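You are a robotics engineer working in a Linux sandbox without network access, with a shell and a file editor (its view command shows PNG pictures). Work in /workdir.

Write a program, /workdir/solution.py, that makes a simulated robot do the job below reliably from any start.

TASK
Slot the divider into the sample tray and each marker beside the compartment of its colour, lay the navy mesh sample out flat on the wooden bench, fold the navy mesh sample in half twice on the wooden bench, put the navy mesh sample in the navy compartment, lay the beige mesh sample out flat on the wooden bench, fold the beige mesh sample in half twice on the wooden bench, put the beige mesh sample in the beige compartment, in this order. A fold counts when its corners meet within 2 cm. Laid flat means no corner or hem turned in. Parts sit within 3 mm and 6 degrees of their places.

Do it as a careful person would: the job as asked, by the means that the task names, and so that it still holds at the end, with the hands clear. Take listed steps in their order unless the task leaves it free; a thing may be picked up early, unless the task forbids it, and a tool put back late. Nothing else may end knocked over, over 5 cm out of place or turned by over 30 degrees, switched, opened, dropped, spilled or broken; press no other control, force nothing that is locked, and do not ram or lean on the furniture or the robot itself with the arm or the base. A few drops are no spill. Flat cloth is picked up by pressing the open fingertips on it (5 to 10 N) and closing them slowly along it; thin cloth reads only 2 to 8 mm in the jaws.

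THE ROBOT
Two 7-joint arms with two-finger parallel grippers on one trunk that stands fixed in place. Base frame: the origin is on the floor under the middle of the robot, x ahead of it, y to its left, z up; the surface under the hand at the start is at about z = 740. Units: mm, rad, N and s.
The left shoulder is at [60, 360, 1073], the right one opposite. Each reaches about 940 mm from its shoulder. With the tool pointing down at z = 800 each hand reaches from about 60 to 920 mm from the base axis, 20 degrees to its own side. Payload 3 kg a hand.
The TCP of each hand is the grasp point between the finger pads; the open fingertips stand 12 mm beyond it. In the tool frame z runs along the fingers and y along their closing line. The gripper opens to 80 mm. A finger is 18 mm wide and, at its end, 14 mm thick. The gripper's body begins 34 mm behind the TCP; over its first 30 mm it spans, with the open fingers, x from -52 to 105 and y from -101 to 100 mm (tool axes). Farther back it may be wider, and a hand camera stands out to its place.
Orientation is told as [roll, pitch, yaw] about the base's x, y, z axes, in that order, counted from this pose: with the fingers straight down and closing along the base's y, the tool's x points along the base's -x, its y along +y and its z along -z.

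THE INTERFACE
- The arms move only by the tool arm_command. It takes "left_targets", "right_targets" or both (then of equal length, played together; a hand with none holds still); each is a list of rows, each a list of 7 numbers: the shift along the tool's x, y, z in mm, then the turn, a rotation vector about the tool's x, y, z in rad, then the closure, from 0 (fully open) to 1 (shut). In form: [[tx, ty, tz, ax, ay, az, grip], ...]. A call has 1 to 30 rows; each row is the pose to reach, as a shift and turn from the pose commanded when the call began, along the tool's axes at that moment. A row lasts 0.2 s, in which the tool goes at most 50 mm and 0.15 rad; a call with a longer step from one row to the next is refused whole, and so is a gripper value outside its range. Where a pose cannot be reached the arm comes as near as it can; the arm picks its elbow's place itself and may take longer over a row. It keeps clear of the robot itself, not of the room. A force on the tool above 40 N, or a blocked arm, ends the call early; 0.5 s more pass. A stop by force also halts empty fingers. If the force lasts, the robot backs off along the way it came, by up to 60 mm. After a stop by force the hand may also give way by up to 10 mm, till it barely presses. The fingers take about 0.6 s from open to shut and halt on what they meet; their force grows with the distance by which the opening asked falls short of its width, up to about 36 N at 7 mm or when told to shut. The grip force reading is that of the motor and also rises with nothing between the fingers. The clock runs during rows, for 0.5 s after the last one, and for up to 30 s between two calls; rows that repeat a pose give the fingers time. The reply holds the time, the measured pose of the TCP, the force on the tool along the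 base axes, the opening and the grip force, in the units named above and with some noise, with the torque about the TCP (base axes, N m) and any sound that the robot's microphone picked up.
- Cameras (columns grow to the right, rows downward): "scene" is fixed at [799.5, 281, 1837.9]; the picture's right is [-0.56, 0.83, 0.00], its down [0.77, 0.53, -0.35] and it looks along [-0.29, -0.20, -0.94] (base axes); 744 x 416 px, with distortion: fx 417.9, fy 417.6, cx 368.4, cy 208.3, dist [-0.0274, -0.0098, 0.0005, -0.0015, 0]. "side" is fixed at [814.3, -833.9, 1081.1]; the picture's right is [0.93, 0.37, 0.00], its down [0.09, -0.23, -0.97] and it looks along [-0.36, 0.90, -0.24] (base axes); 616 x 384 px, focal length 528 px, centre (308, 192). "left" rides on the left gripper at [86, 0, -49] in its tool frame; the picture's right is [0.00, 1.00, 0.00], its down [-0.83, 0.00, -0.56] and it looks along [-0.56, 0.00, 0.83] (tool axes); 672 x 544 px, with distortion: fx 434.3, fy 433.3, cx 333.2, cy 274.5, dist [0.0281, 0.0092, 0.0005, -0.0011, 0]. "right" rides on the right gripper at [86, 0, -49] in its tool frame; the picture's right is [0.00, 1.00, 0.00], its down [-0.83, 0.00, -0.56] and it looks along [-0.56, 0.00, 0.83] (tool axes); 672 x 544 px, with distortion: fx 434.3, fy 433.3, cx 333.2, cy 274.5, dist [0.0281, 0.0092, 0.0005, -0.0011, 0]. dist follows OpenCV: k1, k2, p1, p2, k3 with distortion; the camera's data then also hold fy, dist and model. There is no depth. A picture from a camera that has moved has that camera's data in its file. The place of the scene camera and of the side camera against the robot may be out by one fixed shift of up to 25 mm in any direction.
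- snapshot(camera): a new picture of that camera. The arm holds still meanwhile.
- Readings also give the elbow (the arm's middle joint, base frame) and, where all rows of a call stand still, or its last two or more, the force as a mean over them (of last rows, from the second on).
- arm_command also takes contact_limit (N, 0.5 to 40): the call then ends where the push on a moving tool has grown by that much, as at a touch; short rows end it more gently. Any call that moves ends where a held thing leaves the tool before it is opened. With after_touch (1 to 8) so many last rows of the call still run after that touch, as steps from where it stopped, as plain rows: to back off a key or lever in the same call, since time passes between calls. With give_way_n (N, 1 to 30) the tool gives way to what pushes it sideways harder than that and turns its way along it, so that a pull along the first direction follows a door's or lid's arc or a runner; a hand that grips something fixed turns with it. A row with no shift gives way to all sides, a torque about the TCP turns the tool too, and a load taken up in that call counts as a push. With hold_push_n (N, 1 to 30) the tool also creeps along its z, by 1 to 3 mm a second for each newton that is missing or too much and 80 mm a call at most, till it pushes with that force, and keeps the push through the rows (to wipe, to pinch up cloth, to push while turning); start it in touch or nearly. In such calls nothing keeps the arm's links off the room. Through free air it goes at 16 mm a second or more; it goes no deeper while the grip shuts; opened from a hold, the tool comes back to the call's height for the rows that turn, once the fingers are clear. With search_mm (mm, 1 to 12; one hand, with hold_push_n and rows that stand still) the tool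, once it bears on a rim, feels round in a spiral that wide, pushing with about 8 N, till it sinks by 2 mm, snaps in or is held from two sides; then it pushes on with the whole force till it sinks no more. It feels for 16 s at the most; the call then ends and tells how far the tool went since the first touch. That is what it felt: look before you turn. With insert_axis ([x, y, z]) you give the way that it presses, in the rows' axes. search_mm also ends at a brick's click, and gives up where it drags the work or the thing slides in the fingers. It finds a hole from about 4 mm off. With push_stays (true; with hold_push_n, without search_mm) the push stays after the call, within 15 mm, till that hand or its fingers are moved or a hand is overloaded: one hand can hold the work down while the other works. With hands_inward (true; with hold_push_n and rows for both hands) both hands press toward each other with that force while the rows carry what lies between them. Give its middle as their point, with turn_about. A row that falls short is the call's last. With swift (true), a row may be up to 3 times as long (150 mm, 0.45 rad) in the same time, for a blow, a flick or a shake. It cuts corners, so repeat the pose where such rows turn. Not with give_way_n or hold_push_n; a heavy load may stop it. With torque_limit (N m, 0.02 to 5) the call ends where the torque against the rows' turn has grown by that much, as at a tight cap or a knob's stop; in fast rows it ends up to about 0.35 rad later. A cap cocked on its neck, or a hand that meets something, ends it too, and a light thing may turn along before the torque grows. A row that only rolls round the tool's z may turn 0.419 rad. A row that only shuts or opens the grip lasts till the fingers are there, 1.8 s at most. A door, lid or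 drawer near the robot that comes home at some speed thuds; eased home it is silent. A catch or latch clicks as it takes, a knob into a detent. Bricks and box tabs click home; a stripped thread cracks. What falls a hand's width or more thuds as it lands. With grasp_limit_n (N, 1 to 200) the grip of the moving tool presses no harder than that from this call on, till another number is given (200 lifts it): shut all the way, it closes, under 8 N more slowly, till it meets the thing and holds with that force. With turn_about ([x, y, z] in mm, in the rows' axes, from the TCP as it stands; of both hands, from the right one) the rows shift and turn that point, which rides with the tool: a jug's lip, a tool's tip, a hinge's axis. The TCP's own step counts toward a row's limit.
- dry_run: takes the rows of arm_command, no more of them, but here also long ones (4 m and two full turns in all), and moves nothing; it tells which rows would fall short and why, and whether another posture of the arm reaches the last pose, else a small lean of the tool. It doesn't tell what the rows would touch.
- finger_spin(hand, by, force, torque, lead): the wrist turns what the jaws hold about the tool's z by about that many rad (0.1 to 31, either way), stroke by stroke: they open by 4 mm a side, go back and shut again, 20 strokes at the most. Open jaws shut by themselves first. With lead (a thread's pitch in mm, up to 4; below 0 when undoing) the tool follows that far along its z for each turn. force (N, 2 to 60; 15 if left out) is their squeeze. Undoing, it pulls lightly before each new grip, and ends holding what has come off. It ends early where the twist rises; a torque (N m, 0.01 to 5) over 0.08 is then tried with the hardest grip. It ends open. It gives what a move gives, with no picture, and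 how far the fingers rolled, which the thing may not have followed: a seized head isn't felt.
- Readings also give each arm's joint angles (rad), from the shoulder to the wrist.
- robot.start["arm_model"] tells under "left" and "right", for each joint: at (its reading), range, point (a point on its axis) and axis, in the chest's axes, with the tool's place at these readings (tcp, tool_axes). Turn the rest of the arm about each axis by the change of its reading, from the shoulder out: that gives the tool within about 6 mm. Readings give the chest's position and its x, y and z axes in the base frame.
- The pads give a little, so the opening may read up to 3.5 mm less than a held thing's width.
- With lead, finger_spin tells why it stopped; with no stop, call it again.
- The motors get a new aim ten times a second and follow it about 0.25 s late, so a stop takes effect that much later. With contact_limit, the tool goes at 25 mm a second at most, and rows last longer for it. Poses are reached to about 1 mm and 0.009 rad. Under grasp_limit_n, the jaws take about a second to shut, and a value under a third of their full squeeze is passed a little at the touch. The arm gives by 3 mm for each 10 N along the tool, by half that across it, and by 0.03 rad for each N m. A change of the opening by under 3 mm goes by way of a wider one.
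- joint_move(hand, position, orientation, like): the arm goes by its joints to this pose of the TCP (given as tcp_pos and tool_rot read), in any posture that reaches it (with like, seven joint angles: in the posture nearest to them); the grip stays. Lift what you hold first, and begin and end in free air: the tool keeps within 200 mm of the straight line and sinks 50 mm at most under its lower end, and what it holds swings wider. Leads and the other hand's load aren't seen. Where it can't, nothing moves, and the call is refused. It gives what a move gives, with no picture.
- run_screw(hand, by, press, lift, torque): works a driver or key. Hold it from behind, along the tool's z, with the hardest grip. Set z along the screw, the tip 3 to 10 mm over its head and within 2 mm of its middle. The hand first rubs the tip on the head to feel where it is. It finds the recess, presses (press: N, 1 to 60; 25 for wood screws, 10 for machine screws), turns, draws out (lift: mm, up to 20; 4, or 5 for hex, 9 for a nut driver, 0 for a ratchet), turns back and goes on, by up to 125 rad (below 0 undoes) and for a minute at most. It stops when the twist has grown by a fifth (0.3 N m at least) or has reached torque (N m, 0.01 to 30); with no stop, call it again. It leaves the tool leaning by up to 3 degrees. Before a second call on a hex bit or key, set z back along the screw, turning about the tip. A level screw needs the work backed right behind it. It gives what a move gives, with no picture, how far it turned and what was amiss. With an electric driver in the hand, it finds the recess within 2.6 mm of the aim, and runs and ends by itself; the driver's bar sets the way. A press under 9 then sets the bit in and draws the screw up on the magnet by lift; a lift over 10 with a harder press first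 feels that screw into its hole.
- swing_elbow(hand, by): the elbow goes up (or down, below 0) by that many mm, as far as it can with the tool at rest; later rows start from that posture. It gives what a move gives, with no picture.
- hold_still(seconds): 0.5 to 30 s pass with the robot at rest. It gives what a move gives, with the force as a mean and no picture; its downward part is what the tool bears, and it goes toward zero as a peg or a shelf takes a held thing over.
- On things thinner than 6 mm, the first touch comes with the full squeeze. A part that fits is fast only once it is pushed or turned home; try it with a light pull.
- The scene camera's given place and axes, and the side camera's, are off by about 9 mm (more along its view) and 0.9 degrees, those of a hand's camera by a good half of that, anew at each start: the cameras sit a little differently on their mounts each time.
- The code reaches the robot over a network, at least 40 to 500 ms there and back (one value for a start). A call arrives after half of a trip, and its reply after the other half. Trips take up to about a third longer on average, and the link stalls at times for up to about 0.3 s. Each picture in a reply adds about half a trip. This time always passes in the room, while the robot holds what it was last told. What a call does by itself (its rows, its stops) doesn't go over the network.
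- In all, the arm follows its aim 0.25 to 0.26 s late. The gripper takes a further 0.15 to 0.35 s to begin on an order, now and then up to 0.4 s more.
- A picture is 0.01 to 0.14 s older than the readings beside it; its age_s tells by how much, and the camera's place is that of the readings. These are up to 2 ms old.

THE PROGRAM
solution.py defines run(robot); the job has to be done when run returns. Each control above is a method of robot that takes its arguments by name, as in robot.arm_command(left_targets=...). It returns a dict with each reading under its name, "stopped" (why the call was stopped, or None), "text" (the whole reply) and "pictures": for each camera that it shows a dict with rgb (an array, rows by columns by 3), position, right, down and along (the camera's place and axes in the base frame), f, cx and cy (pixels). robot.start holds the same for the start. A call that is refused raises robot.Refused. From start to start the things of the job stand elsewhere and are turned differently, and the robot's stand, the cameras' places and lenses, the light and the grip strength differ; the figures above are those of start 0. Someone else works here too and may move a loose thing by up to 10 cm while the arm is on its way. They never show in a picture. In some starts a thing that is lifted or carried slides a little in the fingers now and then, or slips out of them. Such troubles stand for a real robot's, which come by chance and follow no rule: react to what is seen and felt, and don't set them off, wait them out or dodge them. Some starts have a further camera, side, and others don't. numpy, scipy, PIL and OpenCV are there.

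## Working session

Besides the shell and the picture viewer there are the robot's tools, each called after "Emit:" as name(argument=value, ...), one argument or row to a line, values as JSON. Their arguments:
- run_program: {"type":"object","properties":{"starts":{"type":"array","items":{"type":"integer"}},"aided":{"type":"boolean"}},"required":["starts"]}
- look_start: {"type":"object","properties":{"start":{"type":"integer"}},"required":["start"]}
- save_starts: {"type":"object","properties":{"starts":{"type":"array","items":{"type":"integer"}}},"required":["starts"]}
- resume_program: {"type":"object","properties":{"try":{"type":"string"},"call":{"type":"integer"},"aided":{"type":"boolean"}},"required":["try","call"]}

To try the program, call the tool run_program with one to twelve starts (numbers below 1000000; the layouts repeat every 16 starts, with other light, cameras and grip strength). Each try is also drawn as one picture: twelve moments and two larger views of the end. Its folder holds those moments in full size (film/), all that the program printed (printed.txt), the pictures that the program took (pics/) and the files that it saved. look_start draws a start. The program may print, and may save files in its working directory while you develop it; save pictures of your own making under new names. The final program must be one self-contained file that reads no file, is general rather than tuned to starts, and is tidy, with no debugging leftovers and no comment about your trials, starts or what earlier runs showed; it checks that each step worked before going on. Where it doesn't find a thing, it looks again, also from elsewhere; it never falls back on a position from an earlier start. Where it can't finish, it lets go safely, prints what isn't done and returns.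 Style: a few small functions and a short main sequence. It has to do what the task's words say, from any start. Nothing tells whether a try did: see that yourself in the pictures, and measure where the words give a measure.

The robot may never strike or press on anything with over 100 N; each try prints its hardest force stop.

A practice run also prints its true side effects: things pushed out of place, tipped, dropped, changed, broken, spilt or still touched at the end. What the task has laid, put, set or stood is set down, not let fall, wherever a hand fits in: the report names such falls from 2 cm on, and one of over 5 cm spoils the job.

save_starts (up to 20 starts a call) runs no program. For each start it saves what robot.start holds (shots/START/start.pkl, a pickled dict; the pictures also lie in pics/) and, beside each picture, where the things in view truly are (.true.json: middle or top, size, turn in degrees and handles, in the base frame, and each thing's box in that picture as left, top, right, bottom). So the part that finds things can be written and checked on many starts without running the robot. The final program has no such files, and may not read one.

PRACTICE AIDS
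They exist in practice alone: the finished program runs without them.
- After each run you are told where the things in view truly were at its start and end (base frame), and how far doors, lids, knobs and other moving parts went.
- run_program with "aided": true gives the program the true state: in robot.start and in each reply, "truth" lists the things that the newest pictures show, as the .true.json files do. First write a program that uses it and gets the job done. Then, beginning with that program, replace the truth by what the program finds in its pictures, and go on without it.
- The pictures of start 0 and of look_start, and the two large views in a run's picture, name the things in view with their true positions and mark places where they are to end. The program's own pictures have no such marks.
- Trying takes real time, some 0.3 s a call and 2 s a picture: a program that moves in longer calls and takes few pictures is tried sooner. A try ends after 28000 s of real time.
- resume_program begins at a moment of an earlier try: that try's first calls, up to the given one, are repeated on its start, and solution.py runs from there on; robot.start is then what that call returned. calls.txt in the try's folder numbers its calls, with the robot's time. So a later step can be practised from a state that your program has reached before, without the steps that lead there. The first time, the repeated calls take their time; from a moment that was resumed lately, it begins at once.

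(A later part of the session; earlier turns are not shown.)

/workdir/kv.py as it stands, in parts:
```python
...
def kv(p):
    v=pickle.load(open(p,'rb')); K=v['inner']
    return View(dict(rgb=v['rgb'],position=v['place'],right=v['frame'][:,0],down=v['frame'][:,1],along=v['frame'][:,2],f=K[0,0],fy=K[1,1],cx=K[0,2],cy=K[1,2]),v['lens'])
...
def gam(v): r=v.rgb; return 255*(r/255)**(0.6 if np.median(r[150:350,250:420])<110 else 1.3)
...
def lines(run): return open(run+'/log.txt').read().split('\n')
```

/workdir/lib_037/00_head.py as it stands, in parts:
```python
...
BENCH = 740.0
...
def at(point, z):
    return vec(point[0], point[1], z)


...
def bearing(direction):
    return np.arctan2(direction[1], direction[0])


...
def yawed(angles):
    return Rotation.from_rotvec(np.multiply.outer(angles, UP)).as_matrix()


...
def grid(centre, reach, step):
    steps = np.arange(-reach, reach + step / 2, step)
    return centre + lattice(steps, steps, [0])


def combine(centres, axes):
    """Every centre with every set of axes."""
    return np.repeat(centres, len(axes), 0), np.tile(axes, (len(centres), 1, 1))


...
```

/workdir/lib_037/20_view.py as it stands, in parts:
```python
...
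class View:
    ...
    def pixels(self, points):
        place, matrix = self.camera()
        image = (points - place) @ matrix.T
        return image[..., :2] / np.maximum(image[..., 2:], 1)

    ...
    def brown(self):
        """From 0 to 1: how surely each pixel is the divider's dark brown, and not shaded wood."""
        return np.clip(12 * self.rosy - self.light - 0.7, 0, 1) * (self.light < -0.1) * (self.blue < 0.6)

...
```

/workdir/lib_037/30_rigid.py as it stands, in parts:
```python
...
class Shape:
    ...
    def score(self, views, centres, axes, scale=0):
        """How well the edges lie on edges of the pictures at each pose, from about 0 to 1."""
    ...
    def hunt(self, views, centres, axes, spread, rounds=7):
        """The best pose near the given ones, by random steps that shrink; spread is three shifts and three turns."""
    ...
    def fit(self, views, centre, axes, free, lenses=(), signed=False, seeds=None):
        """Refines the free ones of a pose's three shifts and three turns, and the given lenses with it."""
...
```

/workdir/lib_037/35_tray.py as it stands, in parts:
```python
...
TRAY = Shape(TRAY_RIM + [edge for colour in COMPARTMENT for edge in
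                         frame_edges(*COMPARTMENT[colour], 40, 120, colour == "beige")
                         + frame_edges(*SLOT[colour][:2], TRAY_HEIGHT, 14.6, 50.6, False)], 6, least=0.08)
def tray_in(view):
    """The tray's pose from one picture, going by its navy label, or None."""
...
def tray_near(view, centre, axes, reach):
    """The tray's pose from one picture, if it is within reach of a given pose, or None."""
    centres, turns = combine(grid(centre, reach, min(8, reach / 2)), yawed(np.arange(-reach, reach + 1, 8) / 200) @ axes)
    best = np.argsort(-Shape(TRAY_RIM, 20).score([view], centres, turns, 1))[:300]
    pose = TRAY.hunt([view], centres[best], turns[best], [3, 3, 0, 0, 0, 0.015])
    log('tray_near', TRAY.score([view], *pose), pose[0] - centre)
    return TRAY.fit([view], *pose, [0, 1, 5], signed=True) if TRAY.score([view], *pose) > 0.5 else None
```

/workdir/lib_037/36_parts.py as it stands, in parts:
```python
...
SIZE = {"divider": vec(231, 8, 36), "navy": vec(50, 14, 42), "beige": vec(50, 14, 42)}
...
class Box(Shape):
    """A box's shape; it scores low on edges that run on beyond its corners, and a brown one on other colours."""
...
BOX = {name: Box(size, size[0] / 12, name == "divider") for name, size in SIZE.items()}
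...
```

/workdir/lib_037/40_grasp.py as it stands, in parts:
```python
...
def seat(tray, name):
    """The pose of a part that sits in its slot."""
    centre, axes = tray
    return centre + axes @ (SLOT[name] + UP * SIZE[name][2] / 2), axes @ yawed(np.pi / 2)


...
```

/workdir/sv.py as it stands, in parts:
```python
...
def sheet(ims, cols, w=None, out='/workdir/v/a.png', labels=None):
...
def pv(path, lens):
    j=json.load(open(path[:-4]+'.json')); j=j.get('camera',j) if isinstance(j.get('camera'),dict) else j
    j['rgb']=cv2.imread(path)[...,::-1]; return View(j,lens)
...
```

```bash
cd /workdir; for k in 305 303; do echo "=== $k"; grep -v "^  #" runs/045_start$k/log.txt | sed '/^RIGID/q' | grep -vE "^(tray_in|tray_near|navy|beige|divider) " | sed 's/\.0\b//g' | cut -c1-150; done
```

```text
=== 305
P (42, 14, 74, 10) 14
tray [603.83, -450.21, 740] 0.243 [0.87, 0.88, 0.87, 0.86]
left lens [-0.17, 1.18, -0.23, -1.94, 2.83, -0.75] 0.82
found navy [663.62, -133.33, 761.58] [-0, 0, 1]
found beige [676.4, 31.09, 760.64] [0, -0, 1]
found divider [813.87, -99.55, 765.41] [0, -0, 1]
plan divider [45, 0, 9] [0, 0, -1] 0
last look 0.644 [-0.7, 0.38, -1.17]
felt divider [1, 1] -6.666 [-2.66, 2.04, 11.2] [0.1, 0.2, 0.3]
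left to go divider {} [-2.06, 1.64, -1.6]
pressed divider 0.2
pressed divider 0
seated divider 0.648 [[-3.51, -6.9], [-3.51, -7.2]]
found divider [602.42, -420.22, 764.91] [-0, 0, 1]
pressed divider 0.2
pressed divider 0.4
seated divider 0.654 [[-3.23, -6.96], [-3.23, -7.36]]
plan divider [45, 0, 9] [0, 0, -1] 0
last look 0.459 [0.89, 3.59, -0.77]
felt divider [1, 1] 1.534 [-2.92, 2.79, 26] [1.1, -0.7, 3.1]
left to go divider {} [-2.92, 1.99, 22.3]
left to go divider {} [-2.92, 1.79, 20.6]
felt divider [1, -1] 4.634 [1.57, 2.84, 21.9] [-1.6, 0.1, 3.1]
left to go divider {} [1.87, 2.64, 20.8]
left to go divider {} [1.97, 2.54, 20.4]
left to go divider {'search_mm': 3} [5.27, 2.64, 20.6]
felt divider [1, 1] 4.334 [-2.68, 3.34, 25.5] [1.2, -0.5, 3.6]
left to go divider {} [-2.88, 2.54, 21.2]
left to go divider {} [-2.88, 2.44, 19.5]
left to go divider {'search_mm': 3} [-3.18, -0.56, 19.8]
left to go divider {'search_mm': 3} [-3.38, -3.16, 19.7]
free [-60, -100, 0] 80.895
found navy [664.55, -132.09, 760.85] [-0, 0, 1]
found divider [470.95, -227.56, 776.08] [0.16, 0.05, 0.99]
plan divider [45, 0, 9] [0, 0, -1] 0
last look 0.557 [1.74, -0.45, -2.68]
felt divider [1, 1] -4.166 [-2.02, 2.09, 16] [1.1, -3.3, 0.5]
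left to go divider {} [-1.82, 1.89, 3.9]
left to go divider {} [-1.42, 1.59, 0]
pressed divider 0.4
pressed divider 0.2
seated divider 0.659 [[-3.7, -6.16], [-3.7, -7.55]]
found divider [599.14, -433.05, 765.24] [0, -0, 1]
pressed divider 0.3
pressed divider 0.1
seated divider 0.624 [[1.84, -6.72], [1.84, -7.21]]
plan divider [45, 0, 9] [0, 0, -1] 0
last look 0.472 [0.96, -1.29, -2.05]
felt divider [1, 1] -0.566 [-1.94, 2.51, 18.1] [2.7, -0.8, -1.3]
left to go divider {} [-1.94, 2.41, 5.5]
left to go divider {} [-2.04, 2.41, 2.8]
pressed divider 0.3
pressed divider 0.2
seated divider 0.639 [[2.1, -6.89], [2.1, -7.33]]
found divider [597.58, -427.4, 765.1] [0, 0, 1]
pressed divider 0.1
pressed divider 0.3
seated divider 0.649 [[1.22, -6.63], [1.22, -7.59]]
plan divider [45, 0, 9] [0, 0, -1] 0
last look 0.518 [-0.29, 0.24, -0.9]
felt divider [1, 1] -2.566 [-2.28, 3.19, 17.4] [2.7, -3.3, 1.1]
left to go divider {} [-2.48, 3.19, 6.7]
left to go divider {} [-2.48, 3.29, 1.5]
pressed divider 0.3
pressed divider 0.3
seated divider 0.642 [[2.16, -7.06], [2.16, -6.81]]
found divider [596.82, -425.04, 762.59] [0, 0, 1]
pressed divider 0.1
pressed divider 0.3
seated divider 0.627 [[2.25, -7.35], [2.25, -6.66]]
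plan divider [45, 0, 9] [0, 0, -1] 0
last look 0.518 [0.26, 0.18, -2.04]
felt divider [1, 1] -6.166 [-2.19, 2.41, 12.7] [2.8, 0.9, 0.9]
left to go divider {} [-2.29, 2.51, 0.1]
pressed divider 0.3
pressed divider 0.3
seated divider 0.665 [[-3.64, -6.83], [-3.64, -7.23]]
found divider [596.14, -425.84, 765.13] [-0, -0, 1]
pressed divider 0.3
pressed divider 0.1
seated divider 0.643 [[2.43, -6.73], [2.43, -7.33]]
plan divider [45, 0, 9] [0, 0, -1] 0
last look 0.487 [-0.18, 1.31, -1.59]
felt divider [1, 1] -4.066 [-2.68, 3.34, 14] [2.1, 0, -0.1]
left to go divider {} [-2.38, 3.44, 1.7]
pressed divider 0.3
pressed divider 0.3
seated divider 0.657 [[-2.17, -6.71], [-2.17, -7.21]]
found divider [596.48, -423.69, 762.35] [0, 0, 1]
pressed divider 0.3
pressed divider 0.4
seated divider 0.639 [[1.62, -6.6], [1.62, -7.23]]
plan divider [45, 0, 9] [0, 0, -1] 0
last look 0.482 [-1.56, 0.29, -1.62]
felt divider [1, 1] -6.466 [-2.08, 2.46, 12.6] [2.4, -1.1, 0.7]
left to go divider {} [-2.38, 2.36, 1.5]
pressed divider 0.2
pressed divider 0.2
seated divider 0.664 [[-3.35, -6.7], [-3.35, -7.61]]
found divider [595.1, -424.21, 764.64] [-0, 0, 1]
pressed divider 0.3
pressed divider 0.1
seated divider 0.647 [[-3.22, -6.78], [-3.22, -7.71]]
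plan divider [45, 0, 9] [0, 0, -1] 0
last look 0.501 [0.03, -1.74, 1.56]
felt divider [1, 1] 4.434 [-2.36, 2.73, 27.5] [2.8, -1.9, 1.6]
left to go divider {} [-2.56, 2.73, 17.2]
left to go divider {} [-2.26, 2.53, 10.6]
felt divider [1, -1] 4.334 [0.98, 3.21, 26.4] [-4, -1.8, 1.3]
left to go divider {} [0.88, 3.41, 15]
left to go divider {} [0.78, 3.51, 10.2]
left to go divider {'search_mm': 3} [3.28, 4.81, 9.6]
felt divider [1, 1] 4.334 [-1.75, 1.9, 27.5] [2.8, -3, 1.2]
left to go divider {} [-1.65, 2.1, 16.5]
left to go divider {} [-1.45, 1.8, 9.6]
left to go divider {'search_mm': 3} [0.15, 5.2, 9]
left to go divider {'search_mm': 3} [0.65, 8, 8.5]
free [0, -90, 0] 76.968
found navy [664.43, -132.32, 760.86] [-0, 0, 1]
found beige [678.08, 33.22, 758.95] [0, 0, 1]
found divider [528.27, -207.81, 776] [0.16, 0.05, 0.99]
plan divider [45, 0, 9] [0, 0, -1] 0
last look 0.509 [1.62, -0.09, -0.71]
felt divider [1, 1] -5.566 [-2.63, 3.12, 14.1] [2.3, -1.2, 0.3]
left to go divider {} [-2.53, 3.22, 2.5]
left to go divider {} [-2.73, 3.32, -1.8]
pressed divider 0.1
pressed divider 0.3
seated divider 0.672 [[-1.42, -6.7], [-1.42, -7.06]]
found divider [599.72, -403.72, 762.88] [-0, 0, 1]
pressed divider 0.4
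pressed divider 0.2
seated divider 0.674 [[-3.05, -6.68], [-3.05, -7.42]]
plan divider [45, 0, 9] [0, 0, -1] 0
last look 0.441 [-1.55, -0.11, -2.12]
felt divider [1, 1] -4.766 [-2.98, 3.54, 13.7] [0.7, -0.4, 0]
left to go divider {} [-2.98, 3.44, 1.1]
pressed divider 0.3
pressed divider 0.3
seated divider 0.658 [[-2.08, -6.69], [-2.08, -7.19]]
found divider [598.09, -401.22, 762.3] [0, 0, 1]
pressed divider 0.2
pressed divider 0.3
seated divider 0.656 [[0.53, -6.59], [0.53, -7.63]]
plan divider [45, 0, 9] [0, 0, -1] 0
last look 0.455 [-0.89, -0.06, 0]
felt divider [1, 1] -6.266 [-2.99, 2.13, 13] [2.1, -0.5, -1.1]
left to go divider {} [-2.79, 1.93, -0.1]
pressed divider 0.4
pressed divider 0.3
seated divider 0.659 [[-2.59, -6.61], [-2.59, -7.53]]
found divider [596.95, -400.27, 762.42] [-0, -0, 1]
pressed divider 0.5
pressed divider 0.2
seated divider 0.656 [[-2.07, -6.54], [-2.08, -7.48]]
plan divider [45, 0, 9] [0, 0, -1] 0
last look 0.49 [-1.82, -0.3, -2.01]
felt divider [1, 1] -5.666 [-2.84, 2.51, 12.8] [2, -3, 1.4]
left to go divider {} [-2.74, 2.01, 0.4]
pressed divider 0.2
pressed divider 0.1
seated divider 0.672 [[-3.13, -6.59], [-3.13, -7.61]]
found divider [595.82, -400.34, 764.17] [-0, 0, 1]
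pressed divider 0.2
pressed divider 0.2
seated divider 0.667 [[-3.18, -6.74], [-3.18, -7.78]]
plan divider [45, 0, 9] [0, 0, -1] 0
last look 0.492 [-0.39, 0.98, -0.97]
felt divider [1, 1] -3.266 [-3.25, 3.05, 15.3] [3.1, -1.3, -0.5]
left to go divider {} [-2.95, 2.85, 1]
pressed divider 0
pressed divider 0.4
seated divider 0.668 [[-2.97, -6.97], [-2.97, -7.49]]
TROUBLE the divider would not go into its slot
=== 303
P (48, 22, 78, 10) 0
tray [603.41, -398.54, 740] 0.094 [0.9, 0.91, 0.89, 0.89]
left lens [-0.14, 1.09, -0.14, 0.01, -4.09, -0.44] 0.83
found navy [765.51, -90.22, 769.59] [0, -0, 1]
found beige [747.19, 96.59, 760.48] [-0, 0, 1]
found divider [822.93, -82.55, 765.78] [-0, -0, 1]
plan divider [-60, 0, 9] [0, 0, -1] 0
last look 0.617 [-1.06, 0.45, 1.79]
found navy [764.5, -90.52, 771.35] [-0, 0, 1]
found beige [746.88, 96.39, 760.82] [-0, -0, 1]
found divider [818.5, -92.72, 765.97] [0, -0, 1]
plan divider [-60, 0, 9] [0, 0, -1] 0
last look 0.686 [0.22, -0.83, -2.25]
felt divider [-1, 1] -9.216 [-1.72, -1.35, 11.8] [3.2, 0.6, 0.4]
left to go divider {} [-1.42, -1.25, -0.3]
pressed divider 0.5
pressed divider 0.2
seated divider 0.679 [[-1.53, -6.49], [-1.53, -7.11]]
found divider [602.5, -369.31, 762.8] [-0, -0, 1]
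pressed divider 0
pressed divider 0.2
seated divider 0.717 [[-3.25, -5.37], [-3.26, -7.75]]
plan divider [45, 0, 9] [0, 0, -1] 0
last look 0.577 [-1.08, -1.43, 1.07]
found divider [602.39, -367.23, 775.78] [0.11, -0.05, 0.99]
plan divider [45, 0, 9] [0, 0, -1] 0
last look 0.66 [0.33, -0.47, -2.82]
felt divider [1, 1] -7.566 [-1.76, 2.7, 11.6] [2, -1.6, 1.2]
left to go divider {} [-1.76, 2.5, -1]
pressed divider 0.1
pressed divider 0.2
seated divider 0.708 [[-2.52, -5.84], [-2.53, -7.51]]
found divider [601.02, -366.93, 762.44] [0, -0, 1]
pressed divider 0.3
pressed divider 0.3
seated divider 0.707 [[-2.51, -5.92], [-2.51, -7.45]]
plan divider [45, 0, 9] [0, 0, -1] 0
last look 0.587 [-1.29, -0.57, -1.11]
felt divider [1, 1] -5.166 [-2.18, 2.67, 18.7] [2.4, -0.1, 3.5]
left to go divider {} [-1.98, 1.77, 16]
left to go divider {} [-1.68, 2.17, 12.9]
felt divider [1, -1] -0.766 [4.34, 3.23, 13.2] [0.3, -1, 3.5]
left to go divider {} [4.34, 3.13, 13.2]
left to go divider {} [4.14, 3.03, 13.1]
left to go divider {'search_mm': 3} [5.74, 5.73, 13.6]
felt divider [1, 1] -0.266 [-3.67, 3.53, 13.3] [0.3, -1.9, 2.7]
left to go divider {} [-3.57, 3.53, 13.2]
left to go divider {} [-3.37, 3.53, 13.2]
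left to go divider {'search_mm': 3} [-1.37, 2.43, 12.9]
left to go divider {'search_mm': 3} [-1.77, -0.57, 12.7]
free [-120, 120, 0] 82.873
found divider [409.64, 52.52, 758.49] [0, -0, 1]
plan divider [45, 0, 9] [0, 0, -1] 0
last look 0.722 [-0.09, -0.84, -1.73]
felt divider [1, 1] -4.966 [-2.27, 3.02, 14.9] [1.8, -0.1, -0.1]
left to go divider {} [-1.87, 3.02, -0.2]
pressed divider 0.2
pressed divider 0.4
seated divider 0.706 [[-2.69, -6.13], [-2.7, -7.79]]
found divider [598.06, -368.9, 762.49] [-0, -0, 1]
pressed divider 0.3
pressed divider 0.4
seated divider 0.718 [[-2.91, -6.4], [-2.91, -7.81]]
plan divider [45, 0, 9] [0, 0, -1] 0
last look 0.552 [-1.14, -1.06, -0.19]
felt divider [1, 1] -1.066 [-2.73, 2.73, 21.3] [0.6, -1.6, 1.3]
left to go divider {} [-2.43, 2.03, 17.3]
left to go divider {} [-2.63, 2.13, 16.1]
felt divider [1, -1] 0.034 [2.93, 3.66, 16.3] [0.5, 0.6, 3.4]
left to go divider {} [2.83, 3.76, 16.3]
left to go divider {} [2.93, 3.86, 16.3]
left to go divider {'search_mm': 3} [3.23, 1.56, 15.7]
felt divider [1, 1] 0.934 [-2.31, 2.32, 16] [0.3, -0.3, 3.6]
left to go divider {} [-2.01, 2.42, 15.9]
left to go divider {} [-1.71, 2.32, 15.9]
left to go divider {'search_mm': 3} [0.49, 2.22, 15.6]
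left to go divider {'search_mm': 3} [2.99, 1.12, 15.6]
free [40, 120, 0] 79.12
found navy [763.43, -89.9, 770.54] [0, -0, 1]
found beige [747.64, 96.55, 760.21] [0, 0, 1]
found divider [566.55, 55.32, 758.02] [0, -0, 1]
plan divider [45, 0, 9] [0, 0, -1] 0
last look 0.556 [-0.46, 2.7, 0.12]
felt divider [1, 1] -4.366 [-1.36, 1.81, 14.4] [2.7, -0.7, 0.5]
left to go divider {} [-1.26, 1.61, 3]
left to go divider {} [-1.36, 1.41, 0.4]
pressed divider 0.2
pressed divider 0
seated divider 0.699 [[-2.42, -5.67], [-2.43, -7.56]]
found divider [597.29, -367.83, 762.45] [-0, -0, 1]
pressed divider 0.4
pressed divider 0.4
seated divider 0.716 [[-2.53, -5.69], [-2.54, -7.58]]
plan divider [45, 0, 9] [0, 0, -1] 0
last look 0.55 [-0.86, 0.66, -2.23]
felt divider [1, 1] -8.766 [-2.6, 3.04, 12] [0.5, -1.1, 0.1]
left to go divider {} [-2.5, 2.94, -0.9]
pressed divider 0.2
pressed divider 0.4
seated divider 0.694 [[-2.3, -5.13], [-2.31, -7.08]]
found divider [595.22, -365.01, 762.17] [0, -0, 1]
pressed divider 0.2
pressed divider 0.4
seated divider 0.696 [[-2.23, -6.06], [-2.23, -7.19]]
plan divider [45, 0, 9] [0, 0, -1] 0
last look 0.585 [-0.88, -0.95, 0.01]
CAUGHT [3.2, -1.1, -0.8]
found divider [594.87, -365.37, 762.71] [0, 0, 1]
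pressed divider 0.3
pressed divider 0.1
seated divider 0.699 [[-2.74, -6.9], [-2.74, -7.43]]
plan divider [45, 0, 9] [0, 0, -1] 0
last look 0.594 [-0.45, -0.57, 0.7]
felt divider [1, 1] -1.466 [-2.73, 2.91, 21.7] [-0.2, -0.8, 4.2]
left to go divider {} [-2.33, 2.71, 18]
left to go divider {} [-2.23, 2.81, 16.3]
felt divider [1, -1] 1.634 [3.31, 1.49, 16.6] [0.8, -2.1, 4.4]
left to go divider {} [3.11, 1.69, 16.6]
left to go divider {} [3.01, 1.79, 16.6]
left to go divider {'search_mm': 3} [2.61, -0.71, 16.4]
felt divider [1, 1] 0.634 [-3.48, 3.26, 16.5] [-0.2, 0.7, 4]
left to go divider {} [-3.18, 3.56, 16.5]
left to go divider {} [-2.98, 3.66, 16.5]
left to go divider {'search_mm': 3} [-3.08, 1.06, 15.9]
left to go divider {'search_mm': 3} [-3.58, -1.94, 15.9]
free [70, 120, 0] 79.624
found navy [764.74, -90.21, 769.44] [-0, -0, 1]
found beige [748.27, 96.71, 759.53] [0, -0, 1]
found divider [597.17, 56.77, 758.56] [-0, 0, 1]
plan divider [45, 0, 9] [0, 0, -1] 0
last look 0.622 [0.54, -0.43, -2.09]
felt divider [1, 1] -3.666 [-2.2, 2.77, 16.1] [3, -3.3, 1.6]
left to go divider {} [-2.1, 2.87, 4.9]
left to go divider {} [-1.9, 2.77, 0]
pressed divider 0.2
pressed divider 0.1
seated divider 0.7 [[-2.01, -6.29], [-2.01, -6.89]]
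found beige [747.54, 97.08, 759.91] [0, 0, 1]
found navy [763.85, -90, 770] [0, 0, 1]
plan navy [0, 0, 12] [0, 0, -1] 0
last look 0.742 [-0.45, -0.55, -0.33]
felt navy [1, 1] -1.382 [-2.95, 4.16, 5.1] [-0.5, -0.3, 0.2]
left to go navy {} [-2.65, 4.16, 1.1]
pressed navy 0.2
found beige [747.51, 96.25, 760.29] [0, -0, 1]
plan beige [0, 0, 12] [0.19, 0, -0.98] 0
last look 0.794 [0.07, 0.36, 1.54]
felt beige [1, 1] -2.582 [-1.98, 2.24, 6] [4.5, -3.5, 1.5]
left to go beige {} [-1.88, 2.14, 0]
pressed beige 0.1
RIGID 2143.702
```

```bash
cd /workdir; grep -H "^seated" runs/045*/log.txt | grep -v "start30[35]" | sed 's/runs\///; s/\/log.txt//' ; grep -h "^seated" runs/033*/log.txt runs/034*/log.txt runs/035*/log.txt runs/036*/log.txt 2>/dev/null| head -30; for k in 304 311 302 306 301; do echo "=== $k"; grep -v "^  #" runs/045_start$k/log.txt | sed '/^RIGID/q' | grep -vE "^(tray_in|tray_near|navy|beige|divider|left lens|P |seated|pressed|plan) " | sed 's/\.0\b//g' | cut -c1-110; done
```

```text
045_start300:seated divider 0.687 [[-3.48, -5.83], [-3.48, -7.13]]
045_start300:seated divider 0.7 [[-3.03, -5.81], [-3.03, -7.21]]
045_start300:seated divider 0.711 [[-2.94, -5.43], [-2.94, -6.93]]
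045_start301:seated divider 0.667 [[-2.17, -6.67], [-2.17, -6.55]]
045_start302:seated divider 0.693 [[-2.79, -5.89], [-2.8, -7.31]]
045_start302:seated divider 0.695 [[-2.4, -5.32], [-2.41, -7.31]]
045_start302:seated divider 0.71 [[-2.07, -6.31], [-2.07, -7.16]]
045_start302:seated divider 0.714 [[-2.54, -4.61], [-2.55, -7.58]]
045_start302:seated divider 0.7 [[-2.42, -6.42], [-2.42, -6.63]]
045_start304:seated divider 0.675 [[-3.1, -6.46], [-3.11, -7.19]]
045_start304:seated divider 0.682 [[-3.03, -6.75], [-3.03, -7.18]]
045_start304:seated divider 0.675 [[-3.1, -5.22], [-3.12, -7.61]]
045_start304:seated divider 0.673 [[-1.97, -6.61], [-1.97, -6.89]]
045_start306:seated divider 0.694 [[-3.29, -7.07], [-3.29, -6.87]]
045_start306:seated divider 0.681 [[-3.4, -6.77], [-3.4, -6.81]]
045_start307:seated divider 0.694 [[-2.3, -6.13], [-2.3, -7.37]]
045_start307:seated divider 0.682 [[-3.11, -6.22], [-3.11, -7.34]]
045_start307:seated divider 0.699 [[-2.08, -6.5], [-2.08, -7.22]]
045_start307:seated divider 0.669 [[-2.49, -5.86], [-2.49, -7.37]]
045_start307:seated divider 0.696 [[-2.54, -6.7], [-2.54, -6.9]]
045_start308:seated divider 0.688 [[-2.8, -6.7], [-2.8, -7.11]]
045_start308:seated divider 0.67 [[-3.75, -6.23], [-3.75, -7.27]]
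045_start308:seated divider 0.685 [[-3.01, -6.74], [-3.01, -6.96]]
045_start309:seated divider 0.708 [[-2.84, -6.79], [-2.84, -7.14]]
045_start309:seated divider 0.702 [[-3.18, -6.22], [-3.19, -7.1]]
045_start309:seated divider 0.704 [[-2.61, -6.89], [-2.61, -6.95]]
045_start310:seated divider 0.692 [[-2.4, 0.54], [-2.56, -8.06]]
045_start310:seated divider 0.795 [[-0.16, 0.17], [-0.16, -0.45]]
045_start311:seated divider 0.695 [[-2.85, -4.57], [-2.87, -7.56]]
045_start311:seated divider 0.685 [[-2.72, -5.91], [-2.72, -7.23]]
045_start311:seated divider 0.691 [[-2.52, -4.97], [-2.53, -7.15]]
045_start311:seated divider 0.663 [[-1.7, -6.18], [-1.7, -6.67]]
seated divider 0.851 [[0.37, 0.27], [0.37, -0.04]]
seated divider 0.929 [[-0.16, 0.62], [-0.16, -0.15]]
seated divider 0.876 [[-0.76, 1.58], [-0.76, 0.11]]
seated divider 0.902 [[-1.03, 0.15], [-1.03, 0.06]]
seated divider 0.919 [[0.86, 0.38], [0.86, -0.03]]
seated divider 0.843 [[0.35, 3.3], [0.31, -0.83]]
seated divider 0.927 [[-0.33, 1.17], [-0.33, 0.37]]
seated divider 0.956 [[0.21, 0.95], [0.21, -0.42]]
seated divider 0.863 [[0.11, 0.78], [0.11, -0.41]]
=== 304
P (55, 14, 78, 12) 0
tray [602.4, -300.61, 740] -0.082 [0.89, 0.89, 0.9, 0.88]
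found navy [782.84, -104.56, 751.67] [0.16, 0.98, -0.09]
found beige [712.24, 118.71, 765.57] [0.22, -0.06, 0.97]
found divider [812.77, 49.15, 767.19] [0, -0, 1]
last look 0.765 [-0.15, 1.1, -0.38]
felt divider [-1, 1] -8.764 [-2.52, -3.02, 15.8] [2.1, 1.6, 0.8]
left to go divider {} [-2.12, -2.62, 4.4]
left to go divider {} [-2.22, -2.52, -0.2]
found navy [783.35, -105.08, 751.3] [0.19, 0.98, -0.04]
found divider [600.85, -273.84, 762.64] [0, 0, 1]
last look 0.539 [-0.09, -0.39, -0.49]
felt divider [1, 1] -7.366 [-1.7, 3.33, 16.3] [4.3, 0.6, 1.4]
left to go divider {} [-1.6, 4.03, 9.9]
left to go divider {} [-1.7, 4.13, 6.6]
felt divider [1, -1] -8.766 [3.48, 2.69, 9.8] [0.2, -0.5, -0.9]
left to go divider {} [3.78, 2.29, 7]
left to go divider {} [3.88, 2.39, 7]
left to go divider {'search_mm': 3} [3.58, 6.59, 7.1]
felt divider [1, 1] -12.866 [-2.26, 1.96, 7.4] [0.8, -3.2, 3.1]
left to go divider {} [-2.06, 1.96, 7.1]
left to go divider {} [-1.96, 1.96, 7.1]
left to go divider {'search_mm': 3} [-0.56, 4.96, 6.7]
left to go divider {'search_mm': 3} [2.44, 4.46, 6.8]
free [30, 120, 0] 88
found navy [783.73, -98.77, 750.2] [0.14, 0.98, -0.13]
found beige [713.88, 117.63, 764.34] [0.19, 0.01, 0.98]
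found divider [586.31, 35.93, 756.76] [-0, 0, 1]
last look 0.544 [-3.92, 1.06, -0.21]
felt divider [1, 1] -4.166 [-1.97, 3.07, 15.7] [2.5, -1.3, 0.4]
left to go divider {} [-1.77, 2.77, 4.6]
left to go divider {} [-2.07, 2.87, -0.4]
found navy [784.23, -96.54, 751.34] [0.17, 0.98, -0.1]
found divider [603.32, -249.72, 762.23] [-0, -0, 1]
found beige [713.28, 117.91, 765.61] [0.2, 0.02, 0.98]
found navy [782.54, -96.42, 751.79] [0.14, 0.99, -0.05]
free [0, 0, 0] 177.539
rearrange navy [0, 7, 0] [0, -1, 0] 0 [-0, 1, -0]
last look 0.601 [1.53, 2.35, -0.95]
found beige [713.49, 117.38, 764.55] [0.19, 0.01, 0.98]
found navy [530.51, 47.31, 746.64] [0, -1, 0]
free [-30, 110, 0] 100.18
rearrange navy [0, -11, 13] [0, 0.93, -0.37] 0 [0, -0.16, 0.99]
last look 0.938 [-0.19, -0.09, -0.06]
found beige [713.15, 117.25, 764.74] [0.19, 0, 0.98]
found navy [501.28, 125.8, 746.23] [-0, 1, -0]
free [10, -30, 0] 122.801
rearrange navy [0, 11, 13] [0, -0.93, -0.37] 0 [0, 0.16, 0.99]
last look 0.953 [0.3, -0.46, 0.2]
found beige [714.26, 117.91, 764.02] [0.19, 0.01, 0.98]
found navy [542.5, 21.65, 760.8] [-0, 0, 1]
last look 0.758 [1.57, 0.69, 1.08]
felt navy [1, 1] -2.782 [-2.38, 1.95, 4.8] [1.1, -3.5, 1.1]
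left to go navy {} [-2.48, 2.05, -0.5]
found beige [713.3, 117.44, 765.16] [0.2, -0.01, 0.98]
last look 0.893 [-0.96, 0.76, -0.3]
felt beige [1, 1] -2.582 [-1.94, 2.56, 6] [2, -2.3, 0.8]
left to go beige {} [-1.94, 2.46, 0]
RIGID 1153.834
=== 311
P (48, 22, 78, 10) 14
tray [603.7, -401.02, 740] 0.125 [0.9, 0.9, 0.89, 0.89]
found navy [665.83, -66.91, 761.87] [-0, 0, 1]
found beige [718.73, 59.34, 766.1] [0.26, -0.03, 0.96]
found divider [814.42, -50.87, 767.54] [0, 0, 1]
last look 0.656 [-0.45, 0.51, -0.57]
felt divider [1, 1] -3.416 [-3.1, 2.49, 14.5] [3, -0.3, 1.1]
left to go divider {} [-3, 2.69, 0.8]
found divider [601.95, -368.38, 762.51] [-0, -0, 1]
last look 0.572 [-0.3, 2.24, 1.16]
felt divider [1, 1] 4.734 [-2.5, 1.96, 26.2] [4.2, -3.2, 1.8]
left to go divider {} [-2.1, 1.96, 15.7]
left to go divider {} [-2, 1.86, 9.4]
felt divider [1, -1] 3.734 [1.32, 1.51, 27.7] [-2.1, -2.1, 1.4]
left to go divider {} [1.22, 1.71, 16.7]
left to go divider {} [1.12, 2.21, 10]
left to go divider {'search_mm': 3} [1.12, 3.81, 8.8]
felt divider [1, 1] 5.334 [-2.67, 2.42, 23.5] [3.5, -0.7, 1.1]
left to go divider {} [-2.47, 2.82, 11.5]
left to go divider {} [-2.37, 2.52, 8.2]
left to go divider {'search_mm': 3} [-1.07, 0.02, 7.8]
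left to go divider {'search_mm': 3} [-1.97, 3.52, 7.7]
free [10, 120, 0] 110
found navy [666.58, -66.5, 761.22] [-0, 0, 1]
found beige [719.68, 59.12, 765.43] [0.23, -0.05, 0.97]
found divider [543.1, 55.56, 758.61] [0, 0, 1]
last look 0.605 [-0.58, 0.43, -1.89]
found divider [594.95, -321.42, 777.36] [0.13, -0.04, 0.99]
last look 0.646 [-0.19, 0.37, -2.71]
felt divider [1, 1] 3.034 [-2.37, 2.85, 19.3] [3.7, -1.1, -0.5]
left to go divider {} [-2.17, 2.25, 6.3]
left to go divider {} [-2.27, 2.35, 6.3]
felt divider [1, -1] 2.234 [2.04, 3.01, 21.9] [-4.4, -2.2, 1.6]
left to go divider {} [1.74, 2.91, 10]
left to go divider {} [1.94, 3.01, 5.8]
left to go divider {'search_mm': 3} [1.44, 5.01, 4.9]
felt divider [1, 1] 0.934 [-3.43, 2.92, 19.4] [4.3, 0.5, -0.8]
left to go divider {} [-3.23, 2.72, 4.5]
left to go divider {} [-3.43, 2.82, 4.5]
left to go divider {'search_mm': 3} [-1.03, 4.62, 3.5]
left to go divider {'search_mm': 3} [-1.33, 7.62, 2.8]
found divider [599.38, -347.56, 762.58] [0, 0, 1]
found beige [719.05, 59.42, 765.58] [0.24, -0.04, 0.97]
found navy [665.74, -66.6, 761.55] [0, -0, 1]
last look 0.814 [-0.97, 0.12, 0.58]
felt navy [1, 1] -1.282 [-2.76, 2.95, 7.1] [2.1, -2.9, 0.9]
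left to go navy {} [-2.66, 2.85, 1.4]
found beige [718.91, 58.63, 766.15] [0.24, -0.05, 0.97]
last look 0.803 [-1.75, 1.24, -0.9]
felt beige [1, 1] -3.282 [-1.87, 2.49, 6.1] [2, -3, 0.9]
left to go beige {} [-1.97, 2.49, -0.4]
RIGID 1036.374
=== 302
P (60, 14, 78, 14) 14
tray [602.4, -399.34, 740] 0.009 [0.9, 0.9, 0.9, 0.89]
found navy [681.52, -183.46, 760.73] [-0, 0, 1]
found beige [672.78, -33.93, 760.95] [-0, 0, 1]
found divider [813.01, -49.18, 767.28] [0, 0, 1]
last look 0.645 [-1, -1.08, -0.22]
felt divider [1, 1] -8.516 [-2.42, 2.7, 11.8] [3, -2.4, 1.6]
left to go divider {} [-2.32, 2.7, 1.1]
found navy [681.83, -182.33, 760.69] [-0, -0, 1]
found divider [599.68, -364.18, 763.43] [0, 0, 1]
last look 0.61 [0.89, 0.67, -1.75]
felt divider [1, 1] -5.066 [-2.45, 2.95, 14.2] [3.7, -0.2, 0.4]
left to go divider {} [-2.15, 2.55, -0.2]
found navy [682.11, -182.46, 760.81] [0, 0, 1]
found divider [598.04, -360.11, 762.62] [-0, -0, 1]
last look 0.633 [-1.12, -1.65, -1.17]
felt divider [1, 1] -6.666 [-2.34, 2.89, 13] [1.4, 0, 0]
left to go divider {} [-2.14, 2.69, -0.8]
found beige [673.02, -33.7, 760.48] [0, -0, 1]
found navy [681.61, -182.99, 761.19] [-0, 0, 1]
last look 0.794 [0.68, -0.73, -2.08]
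felt navy [1, 1] -2.582 [-2.74, 2.89, 5.9] [2.3, -2.7, 0.3]
left to go navy {} [-3.04, 2.69, -0.1]
found beige [672.97, -33.69, 760.68] [0, -0, 1]
last look 0.769 [0.72, -0.89, -0.72]
felt beige [1, 1] 4.218 [-3.71, 1.83, 12.3] [1, -3.2, 1.9]
left to go beige {} [-3.41, 1.83, 11.6]
left to go beige {} [-3.41, 1.93, 11.5]
felt beige [-1, -1] 8.018 [1.1, -2.58, 20.4] [-2.5, 1.8, 4.6]
left to go beige {} [1, -3.88, 13.5]
left to go beige {} [1.4, -3.58, 10.7]
left to go beige {'search_mm': 3} [0.7, -3.38, 9.6]
felt beige [1, 1] 5.118 [-1.76, 0.99, 14.3] [-0.2, -3.4, 0.8]
left to go beige {} [-1.66, 0.99, 9.7]
left to go beige {} [-1.76, 1.09, 9.6]
left to go beige {'search_mm': 3} [-1.26, 0.39, 8.8]
left to go beige {'search_mm': 3} [-0.46, 4.49, 8.7]
free [0, 0, 0] 178
found beige [518.89, -44.7, 760.05] [0, -0, 1]
last look 0.744 [0.31, 1.62, 1.96]
felt beige [1, 1] -4.082 [-1.86, 2.3, 4.8] [2, -3.8, 2.2]
left to go beige {} [-1.76, 1.8, -1.4]
RIGID 950.997
=== 306
P (60, 14, 78, 14) 0
tray [552.02, -349.31, 740] 0.018 [0.88, 0.89, 0.89, 0.89]
found navy [646.37, -62.13, 761.22] [-0, 0, 1]
found beige [586.65, 71.45, 760.39] [0, -0, 1]
found divider [770.11, 3.08, 765.2] [-0, 0, 1]
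last look 0.553 [-0.12, 0.45, -1.28]
felt divider [-1, 1] -4.966 [-2.14, -3.17, 13.5] [3.9, 0.2, 1.3]
left to go divider {} [-1.84, -2.87, 0.6]
found divider [550.57, -323.69, 763.1] [-0, 0, 1]
found beige [586.46, 71.68, 760.75] [0, -0, 1]
found navy [646.18, -62, 762.07] [-0, -0, 1]
last look 0.739 [-0.24, -0.29, -2.41]
found navy [600.12, -155.33, 760.82] [0, -0, 1]
last look 0.765 [-0.32, -0.63, 0.69]
found beige [587.24, 72.34, 759.86] [0, -0, 1]
found navy [622.36, -141.15, 746.79] [0, 1, 0]
free [0, 0, 0] 161.419
rearrange navy [0, 11, 13] [0, -0.93, -0.37] 0 [0, 0.16, 0.99]
last look 0.905 [-0.11, -0.25, -0.46]
found beige [586.97, 71.61, 760.47] [0, -0, 1]
found navy [480, -19.73, 760.61] [0, 0, 1]
last look 0.779 [-1.13, 0.04, -1.41]
felt navy [1, 1] -4.482 [-2.66, 3.03, 3.6] [1.5, -2.1, 0]
left to go navy {} [-2.56, 2.73, -1.1]
found beige [587.12, 71.27, 760.04] [0, 0, 1]
last look 0.754 [-0.65, -0.76, 0.08]
found beige [560.29, 98.35, 746.78] [0, -1, -0]
free [0, 0, 0] 155.589
rearrange beige [0, -11, 13] [0, 0.93, -0.37] 0 [0, -0.16, 0.99]
last look 0.868 [0.69, -0.13, -0.31]
found beige [479.36, -26.42, 760.08] [-0, 0, 1]
last look 0.731 [1.08, -0.22, 2.32]
found beige [478.55, -146.65, 746.63] [-0, -1, -0]
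free [0, 0, 0] 165.469
rearrange beige [0, -7, 0] [0, 1, 0] 0 [-0, -1, -0]
last look 0.883 [0.28, -0.97, -0.53]
found beige [479.79, -23.04, 746.34] [0, 1, 0]
free [30, 110, 0] 113.649
rearrange beige [0, 11, 13] [0, -0.93, -0.37] 0 [0, 0.16, 0.99]
last look 0.909 [0.07, 1.11, 0.4]
found beige [507.53, 88.52, 760.66] [0, 0, 1]
last look 0.823 [-0.26, 0.25, 0.02]
felt beige [1, 1] -3.482 [-1.7, 2.42, 4.9] [1.9, -2.7, 1.7]
left to go beige {} [-1.7, 2.52, -1]
RIGID 945.821
=== 301
P (42, 14, 74, 10) 0
tray [603.94, -398.91, 740] 0.045 [0.89, 0.88, 0.9, 0.89]
found navy [730.58, -163.94, 768.36] [0.35, -0.11, 0.93]
found beige [656.33, 21.09, 760.71] [0, 0, 1]
found divider [820.9, -65.75, 767.68] [-0, 0, 1]
last look 0.567 [-0.66, -0.07, -0.94]
found navy [730.5, -163.72, 769.43] [0.35, -0.11, 0.93]
found divider [621.31, -354.79, 775.6] [-0.11, 0.07, 0.99]
last look 0.524 [1.03, 1.46, -1.76]
felt divider [1, 1] -6.566 [-2.6, 2.24, 14.1] [1.5, -3.4, 0.6]
left to go divider {} [-2.7, 2.04, 3.3]
left to go divider {} [-2.6, 2.24, -2.3]
found beige [656.2, 21.39, 760.62] [-0, -0, 1]
found navy [730.59, -164.1, 768] [0.35, -0.13, 0.93]
last look 0.784 [-0.41, -0.02, 0.68]
found navy [600.13, -126.88, 746.44] [-0, 1, 0]
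free [-30, 20, 0] 140.357
rearrange navy [0, 11, 13] [0, -0.93, -0.37] 0 [0, 0.16, 0.99]
last look 0.935 [-0.13, -1.16, 0.03]
found beige [656.8, 21.28, 760.22] [-0, -0, 1]
found navy [503.61, -41, 760.09] [-0, 0, 1]
last look 0.717 [0.65, 0.01, 0.45]
felt navy [1, 1] -2.882 [-3.7, 1.84, 2.3] [0.5, -2.5, 0.4]
left to go navy {} [-3.5, 1.84, -0.7]
found beige [656.59, 20.93, 760.45] [0, 0, 1]
last look 0.631 [-1.34, 1.29, 1.51]
found beige [669.46, -497.85, 776.1] [-0, -1, 0]
free [0, 0, 0] 190
rearrange beige [-0, -7, 13] [0, 0.71, -0.71] -0.262 [0, -0.16, 0.99]
last look 0.95 [-0.72, 0.71, 0.42]
found beige [537.65, -62.02, 760.18] [0, 0, 1]
last look 0.65 [-0.81, -0.37, 1.56]
found beige [715.59, -513.41, 776.73] [0, 1, -0]
free [0, 0, 0] 190
rearrange beige [0, 11, 13] [0, -0.93, -0.37] 0 [0, 0.16, 0.99]
last look 0.836 [1.49, -0.32, 0.15]
found beige [532.76, -58.31, 759.99] [-0, -0, 1]
last look 0.71 [1.87, -0.23, 2.99]
felt beige [1, 1] -2.582 [-2.11, 1.93, 5.2] [0.4, -3.2, 0.6]
left to go beige {} [-2.11, 1.93, -0.2]
RIGID 894.593
```

```bash
cd /workdir; cat sv.py; ls runs/045_start305/pics | head -8; cat runs/045_start305/pics/001_right.json 2>/dev/null | head -c 900; echo; cat mk.sh; cat fake.py | head -60
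```

```text
import pickle, glob, sys, numpy as np, cv2
src = ''.join(open(f).read() for f in sorted(glob.glob('/workdir/lib/[0-8]*.py')))
exec(src); log = lambda *a: None
def load(path):
    d = pickle.load(open(path,'rb')); out = {}; lens = {'left': np.zeros(6), 'right': np.zeros(6)}
    for k, v in d.items():
        if k == 'truth' or v is None: out[k] = v; continue
        K=v['inner']; w = View(dict(rgb=v['rgb'],position=v['place'],right=v['frame'][:,0],down=v['frame'][:,1],along=v['frame'][:,2],f=K[0,0],fy=K[1,1],cx=K[0,2],cy=K[1,2],dist=v['dist']),None)
        w.lens = lens['left' if k[:2] in ('lt','lp','na','be') or k=='ovL' else 'right']; out[k] = w
    out['lens'] = lens
    return out
SV = {int(p.split('start')[1].split('/')[0]): p for p in glob.glob('/workdir/runs/024_*/survey.pkl')}
def sheet(ims, cols, w=None, out='/workdir/v/a.png', labels=None):
    ims = [np.clip(i,0,255).astype(np.uint8) for i in ims]
    ims = [cv2.cvtColor(i, cv2.COLOR_GRAY2RGB) if i.ndim==2 else i for i in ims]
    if w: ims = [cv2.resize(i,(w,int(i.shape[0]*w/i.shape[1])),interpolation=cv2.INTER_AREA if w<i.shape[1] else cv2.INTER_CUBIC) for i in ims]
    H = max(i.shape[0] for i in ims); W = max(i.shape[1] for i in ims); rows = -(-len(ims)//cols)
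    S = np.zeros((rows*H, cols*W, 3), np.uint8)
    for k,i in enumerate(ims):
        y,x = k//cols*H, k%cols*W; S[y:y+i.shape[0], x:x+i.shape[1]] = i
        if labels: cv2.putText(S,str(labels[k]),(x+3,y+14),0,0.5,(255,0,0),1)
    cv2.imwrite(out, S[...,::-1])
def loadc(s):
    d=load(SV[s]); tray,lens=pickle.load(open('/workdir/calib.pkl','rb'))[s]
    for h in lens: d['lens'][h][:]=lens[h]
    d['tray']=tray
    return d
import json
def pv(path, lens):
    j=json.load(open(path[:-4]+'.json')); j=j.get('camera',j) if isinstance(j.get('camera'),dict) else j
    j['rgb']=cv2.imread(path)[...,::-1]; return View(j,lens)
def calib(run):
    lens=np.zeros(6); P=sorted(glob.glob(run+'/pics/*_right.png'))[1:]; V=[pv(p,lens) for p in P]
    pose=tray_in(V[0]); views=V[:4]
    seeds = [TRAY.fit([view], *TRAY.hunt([view], pose[0][None], pose[1][None], [10, 10, 6, .02, .02, .03]), range(6), signed=True) for view in views]
    tray = TRAY.fit(views, at(pose[0], BENCH), yawed(bearing(pose[1][:, 0])), [0, 1, 5], [lens], True, seeds)
    return V, tray
def draw(m):
    t=m.tone; im=np.clip((280*np.exp(t)-12)/(1+np.exp(t)),0,255); im=np.clip((im-im[m.seen].mean())*1.3+140,0,255).astype(np.uint8); im[~m.seen]//=3
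    P=lambda p:(int(round(p[1]-m.origin[1])),int(round(p[0]-m.origin[0])))
    if m.area:
        for p in m.outline[::2]: im[P(p)[::-1]]=(255,0,0)
    for c in m.corners:
        for l in c.legs: cv2.line(im,P(c.point),P(c.point+l*c.clear),(0,255,0),1)
        cv2.putText(im,str(int(c.clear)),P(c.point+c.legs.sum(0)*25),0,0.6,(255,255,0),2)
    return im
000_left.json
000_left.png
000_right.json
000_right.png
000_scene.json
000_scene.png
000_side.json
000_side.png

#!/bin/bash
cd /workdir; cat lib/00_head.py lib/dev.py $(ls lib/[1-8]*.py) $1 > solution.py; python3 -c "import ast;ast.parse(open('solution.py').read())"
# offline smoke test: perfect kinematics, canned pictures
import pickle, numpy as np
class Fake:
    class Refused(Exception): pass
    def __init__(s, G, n=3, width=8):
        s.G=G; s.start=pickle.load(open(f'/workdir/shots/{n}/start.pkl','rb')); s.now=dict(s.start); s.arms=G['Arms'](s); s.width=width; s.calls=0; s.bad=[]
    def put(s,h,p,A):
        s.now[h+'_tcp_pos']=list(p); s.now[h+'_tool_rot']=list(s.G['Rotation'].from_matrix(A*[-1,1,-1]).as_euler('xyz'))
        j=s.arms.posture(h,p,A)
        if j is None: s.bad.append((s.calls,h,np.round(p).tolist(),np.round(A[:,2],2).tolist()))
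        else: s.now[h+'_joint angles']=list(j)
    def out(s): s.calls+=1; s.now.update(stopped=None,text='',time=s.calls); s.arms.now=s.now; return dict(s.now)
    def arm_command(s,**k):
        s.arms.now=s.now
        for h in ('left','right'):
            rows=k.get(h+'_targets')
            if rows:
                R=np.array(rows,float); assert 1<=len(R)<=30 and np.isfinite(R).all(); import json; json.dumps(k)
                d=np.diff(np.r_[np.zeros((1,7)),R],axis=0); assert np.linalg.norm(d[:,:3],axis=1).max()<=50, d; 
                Q=[np.eye(3)]+[s.G['spin'](r[3:6]) for r in R]; assert max(np.linalg.norm(s.G['turn_of'](a.T@b)) for a,b in zip(Q,Q[1:]))<=0.15
                p,A=s.arms.pos(h),s.arms.axes(h); s.put(h,p+A@R[-1,:3],A@Q[-1]); s.now[h+'_grip_width']=max(80*(1-R[-1,6]),s.width)
        return s.out()
    def joint_move(s,hand,position,orientation,like): s.put(hand,np.array(position),s.G['tool'](*orientation[::-1])); return s.out()
    def hold_still(s,seconds): return s.out()
    def snapshot(s,camera):
        o=s.out(); p=dict(s.start['pictures'][camera]); A=s.arms.axes(camera)
        p.update(position=s.arms.pos(camera)+A@[86,0,-49],right=A[:,1],down=A@[-.83,0,-.56],along=A@[-.56,0,.83]); o['pictures']={camera:p}; return o
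```

```bash
cd /workdir; cat > t18.py <<'EOF'
exec(open('/workdir/kv.py').read())
def picfile(run,L,i):
    n=sum(' snap ' in l for l in L[:i]); fs=sorted((f for f in glob.glob(f'{run}/pics/*.png') if not os.path.basename(f).startswith('000')),key=lambda f:int(os.path.basename(f).split('_')[0]))
    return fs[n-1] if n<=len(fs) else None
ims=[]
for run in sorted(glob.glob('runs/045_*')):
    L=lines(run); idx=[i for i,l in enumerate(L) if l.startswith('seated')][:2]
    fs=sorted((f for f in glob.glob(f'{run}/pics/*.png') if not os.path.basename(f).startswith('000')),key=lambda f:int(os.path.basename(f).split('_')[0]))
    lens=np.zeros(6); V=[pv(p,lens) for p in fs[:4]]; pose=tray_in(V[0])
    seeds = [TRAY.fit([view], *TRAY.hunt([view], pose[0][None], pose[1][None], [10, 10, 6, .02, .02, .03]), range(6), signed=True) for view in V]
    tray = TRAY.fit(V, at(pose[0], BENCH), yawed(bearing(pose[1][:, 0])), [0, 1, 5], [lens], True, seeds)
    for i in idx:
        v=pv(picfile(run,L,i),lens); t=tray_near(v,*tray,8) or tray_near(v,*tray,120)
        centre,axes=seat(t,'divider'); out=[]
        for box in (BOX['divider'], Box(SIZE['divider'],231/12)):
            guesses = combine(grid(centre, 12, 3), yawed(np.arange(-8, 9) * 4 / 231) @ axes)
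            pose = box.hunt([v], *guesses, [1.5, 1.5, 0, 0, 0, 2 / 231])
            ends = pose[0] - centre + np.outer([-1, 1], pose[1][:, 0] - axes[:, 0]) * 231 / 2
            out.append((round(float(box.score([v],*pose)),2),(ends@axes[:,1]).round(1).tolist()))
        print(run[-3:],out)
        if len(ims)<4 and i==idx[0]:
            u,w=v.pixels(centre).astype(int); ims+= [gam(v)[w-60:w+60,u-160:u+160], 255*v.brown[w-60:w+60,u-160:u+160]]
sheet(ims,2,640)
EOF
python3 t18.py
```

```text
300 [(0.69, [-5.7, -7.2]), (0.82, [0.4, -0.1])]
300 [(0.7, [-5.8, -7.2]), (0.83, [0.7, -0.5])]
301 [(0.67, [-6.9, -6.3]), (0.81, [0.9, 0.0])]
302 [(0.69, [-5.9, -7.3]), (0.82, [0.5, 0.0])]
302 [(0.69, [-5.1, -7.2]), (0.82, [0.8, 0.2])]
303 [(0.69, [-5.8, -7.2]), (0.82, [0.4, 0.0])]
303 [(0.72, [-5.4, -7.8]), (0.83, [0.7, -0.2])]
304 [(0.68, [-6.5, -7.2]), (0.79, [0.7, 0.4])]
304 [(0.68, [-6.8, -7.2]), (0.78, [0.8, 0.2])]
305 [(0.65, [-6.9, -7.2]), (0.77, [0.7, -0.3])]
305 [(0.65, [-7.0, -7.4]), (0.77, [0.7, 0.0])]
306 [(0.69, [-7.1, -6.8]), (0.78, [0.2, -0.2])]
306 [(0.68, [-6.8, -6.8]), (0.79, [0.4, -0.0])]
307 [(0.7, [-6.1, -7.5]), (0.8, [0.4, -0.4])]
307 [(0.68, [-6.2, -7.3]), (0.81, [0.9, -0.2])]
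308 [(0.69, [-6.7, -7.1]), (0.81, [0.4, 0.1])]
308 [(0.67, [-6.1, -7.4]), (0.82, [0.5, 0.0])]
309 [(0.71, [-7.1, -7.3]), (0.82, [0.1, -0.2])]
309 [(0.7, [-6.2, -7.1]), (0.81, [0.3, -0.1])]
310 [(0.69, [0.6, -8.0]), (0.8, [0.5, -0.3])]
310 [(0.8, [0.2, -0.4]), (0.77, [0.3, -0.2])]
311 [(0.69, [-4.6, -7.6]), (0.8, [0.9, -0.1])]
311 [(0.69, [-5.9, -7.2]), (0.79, [0.2, 0.1])]
```

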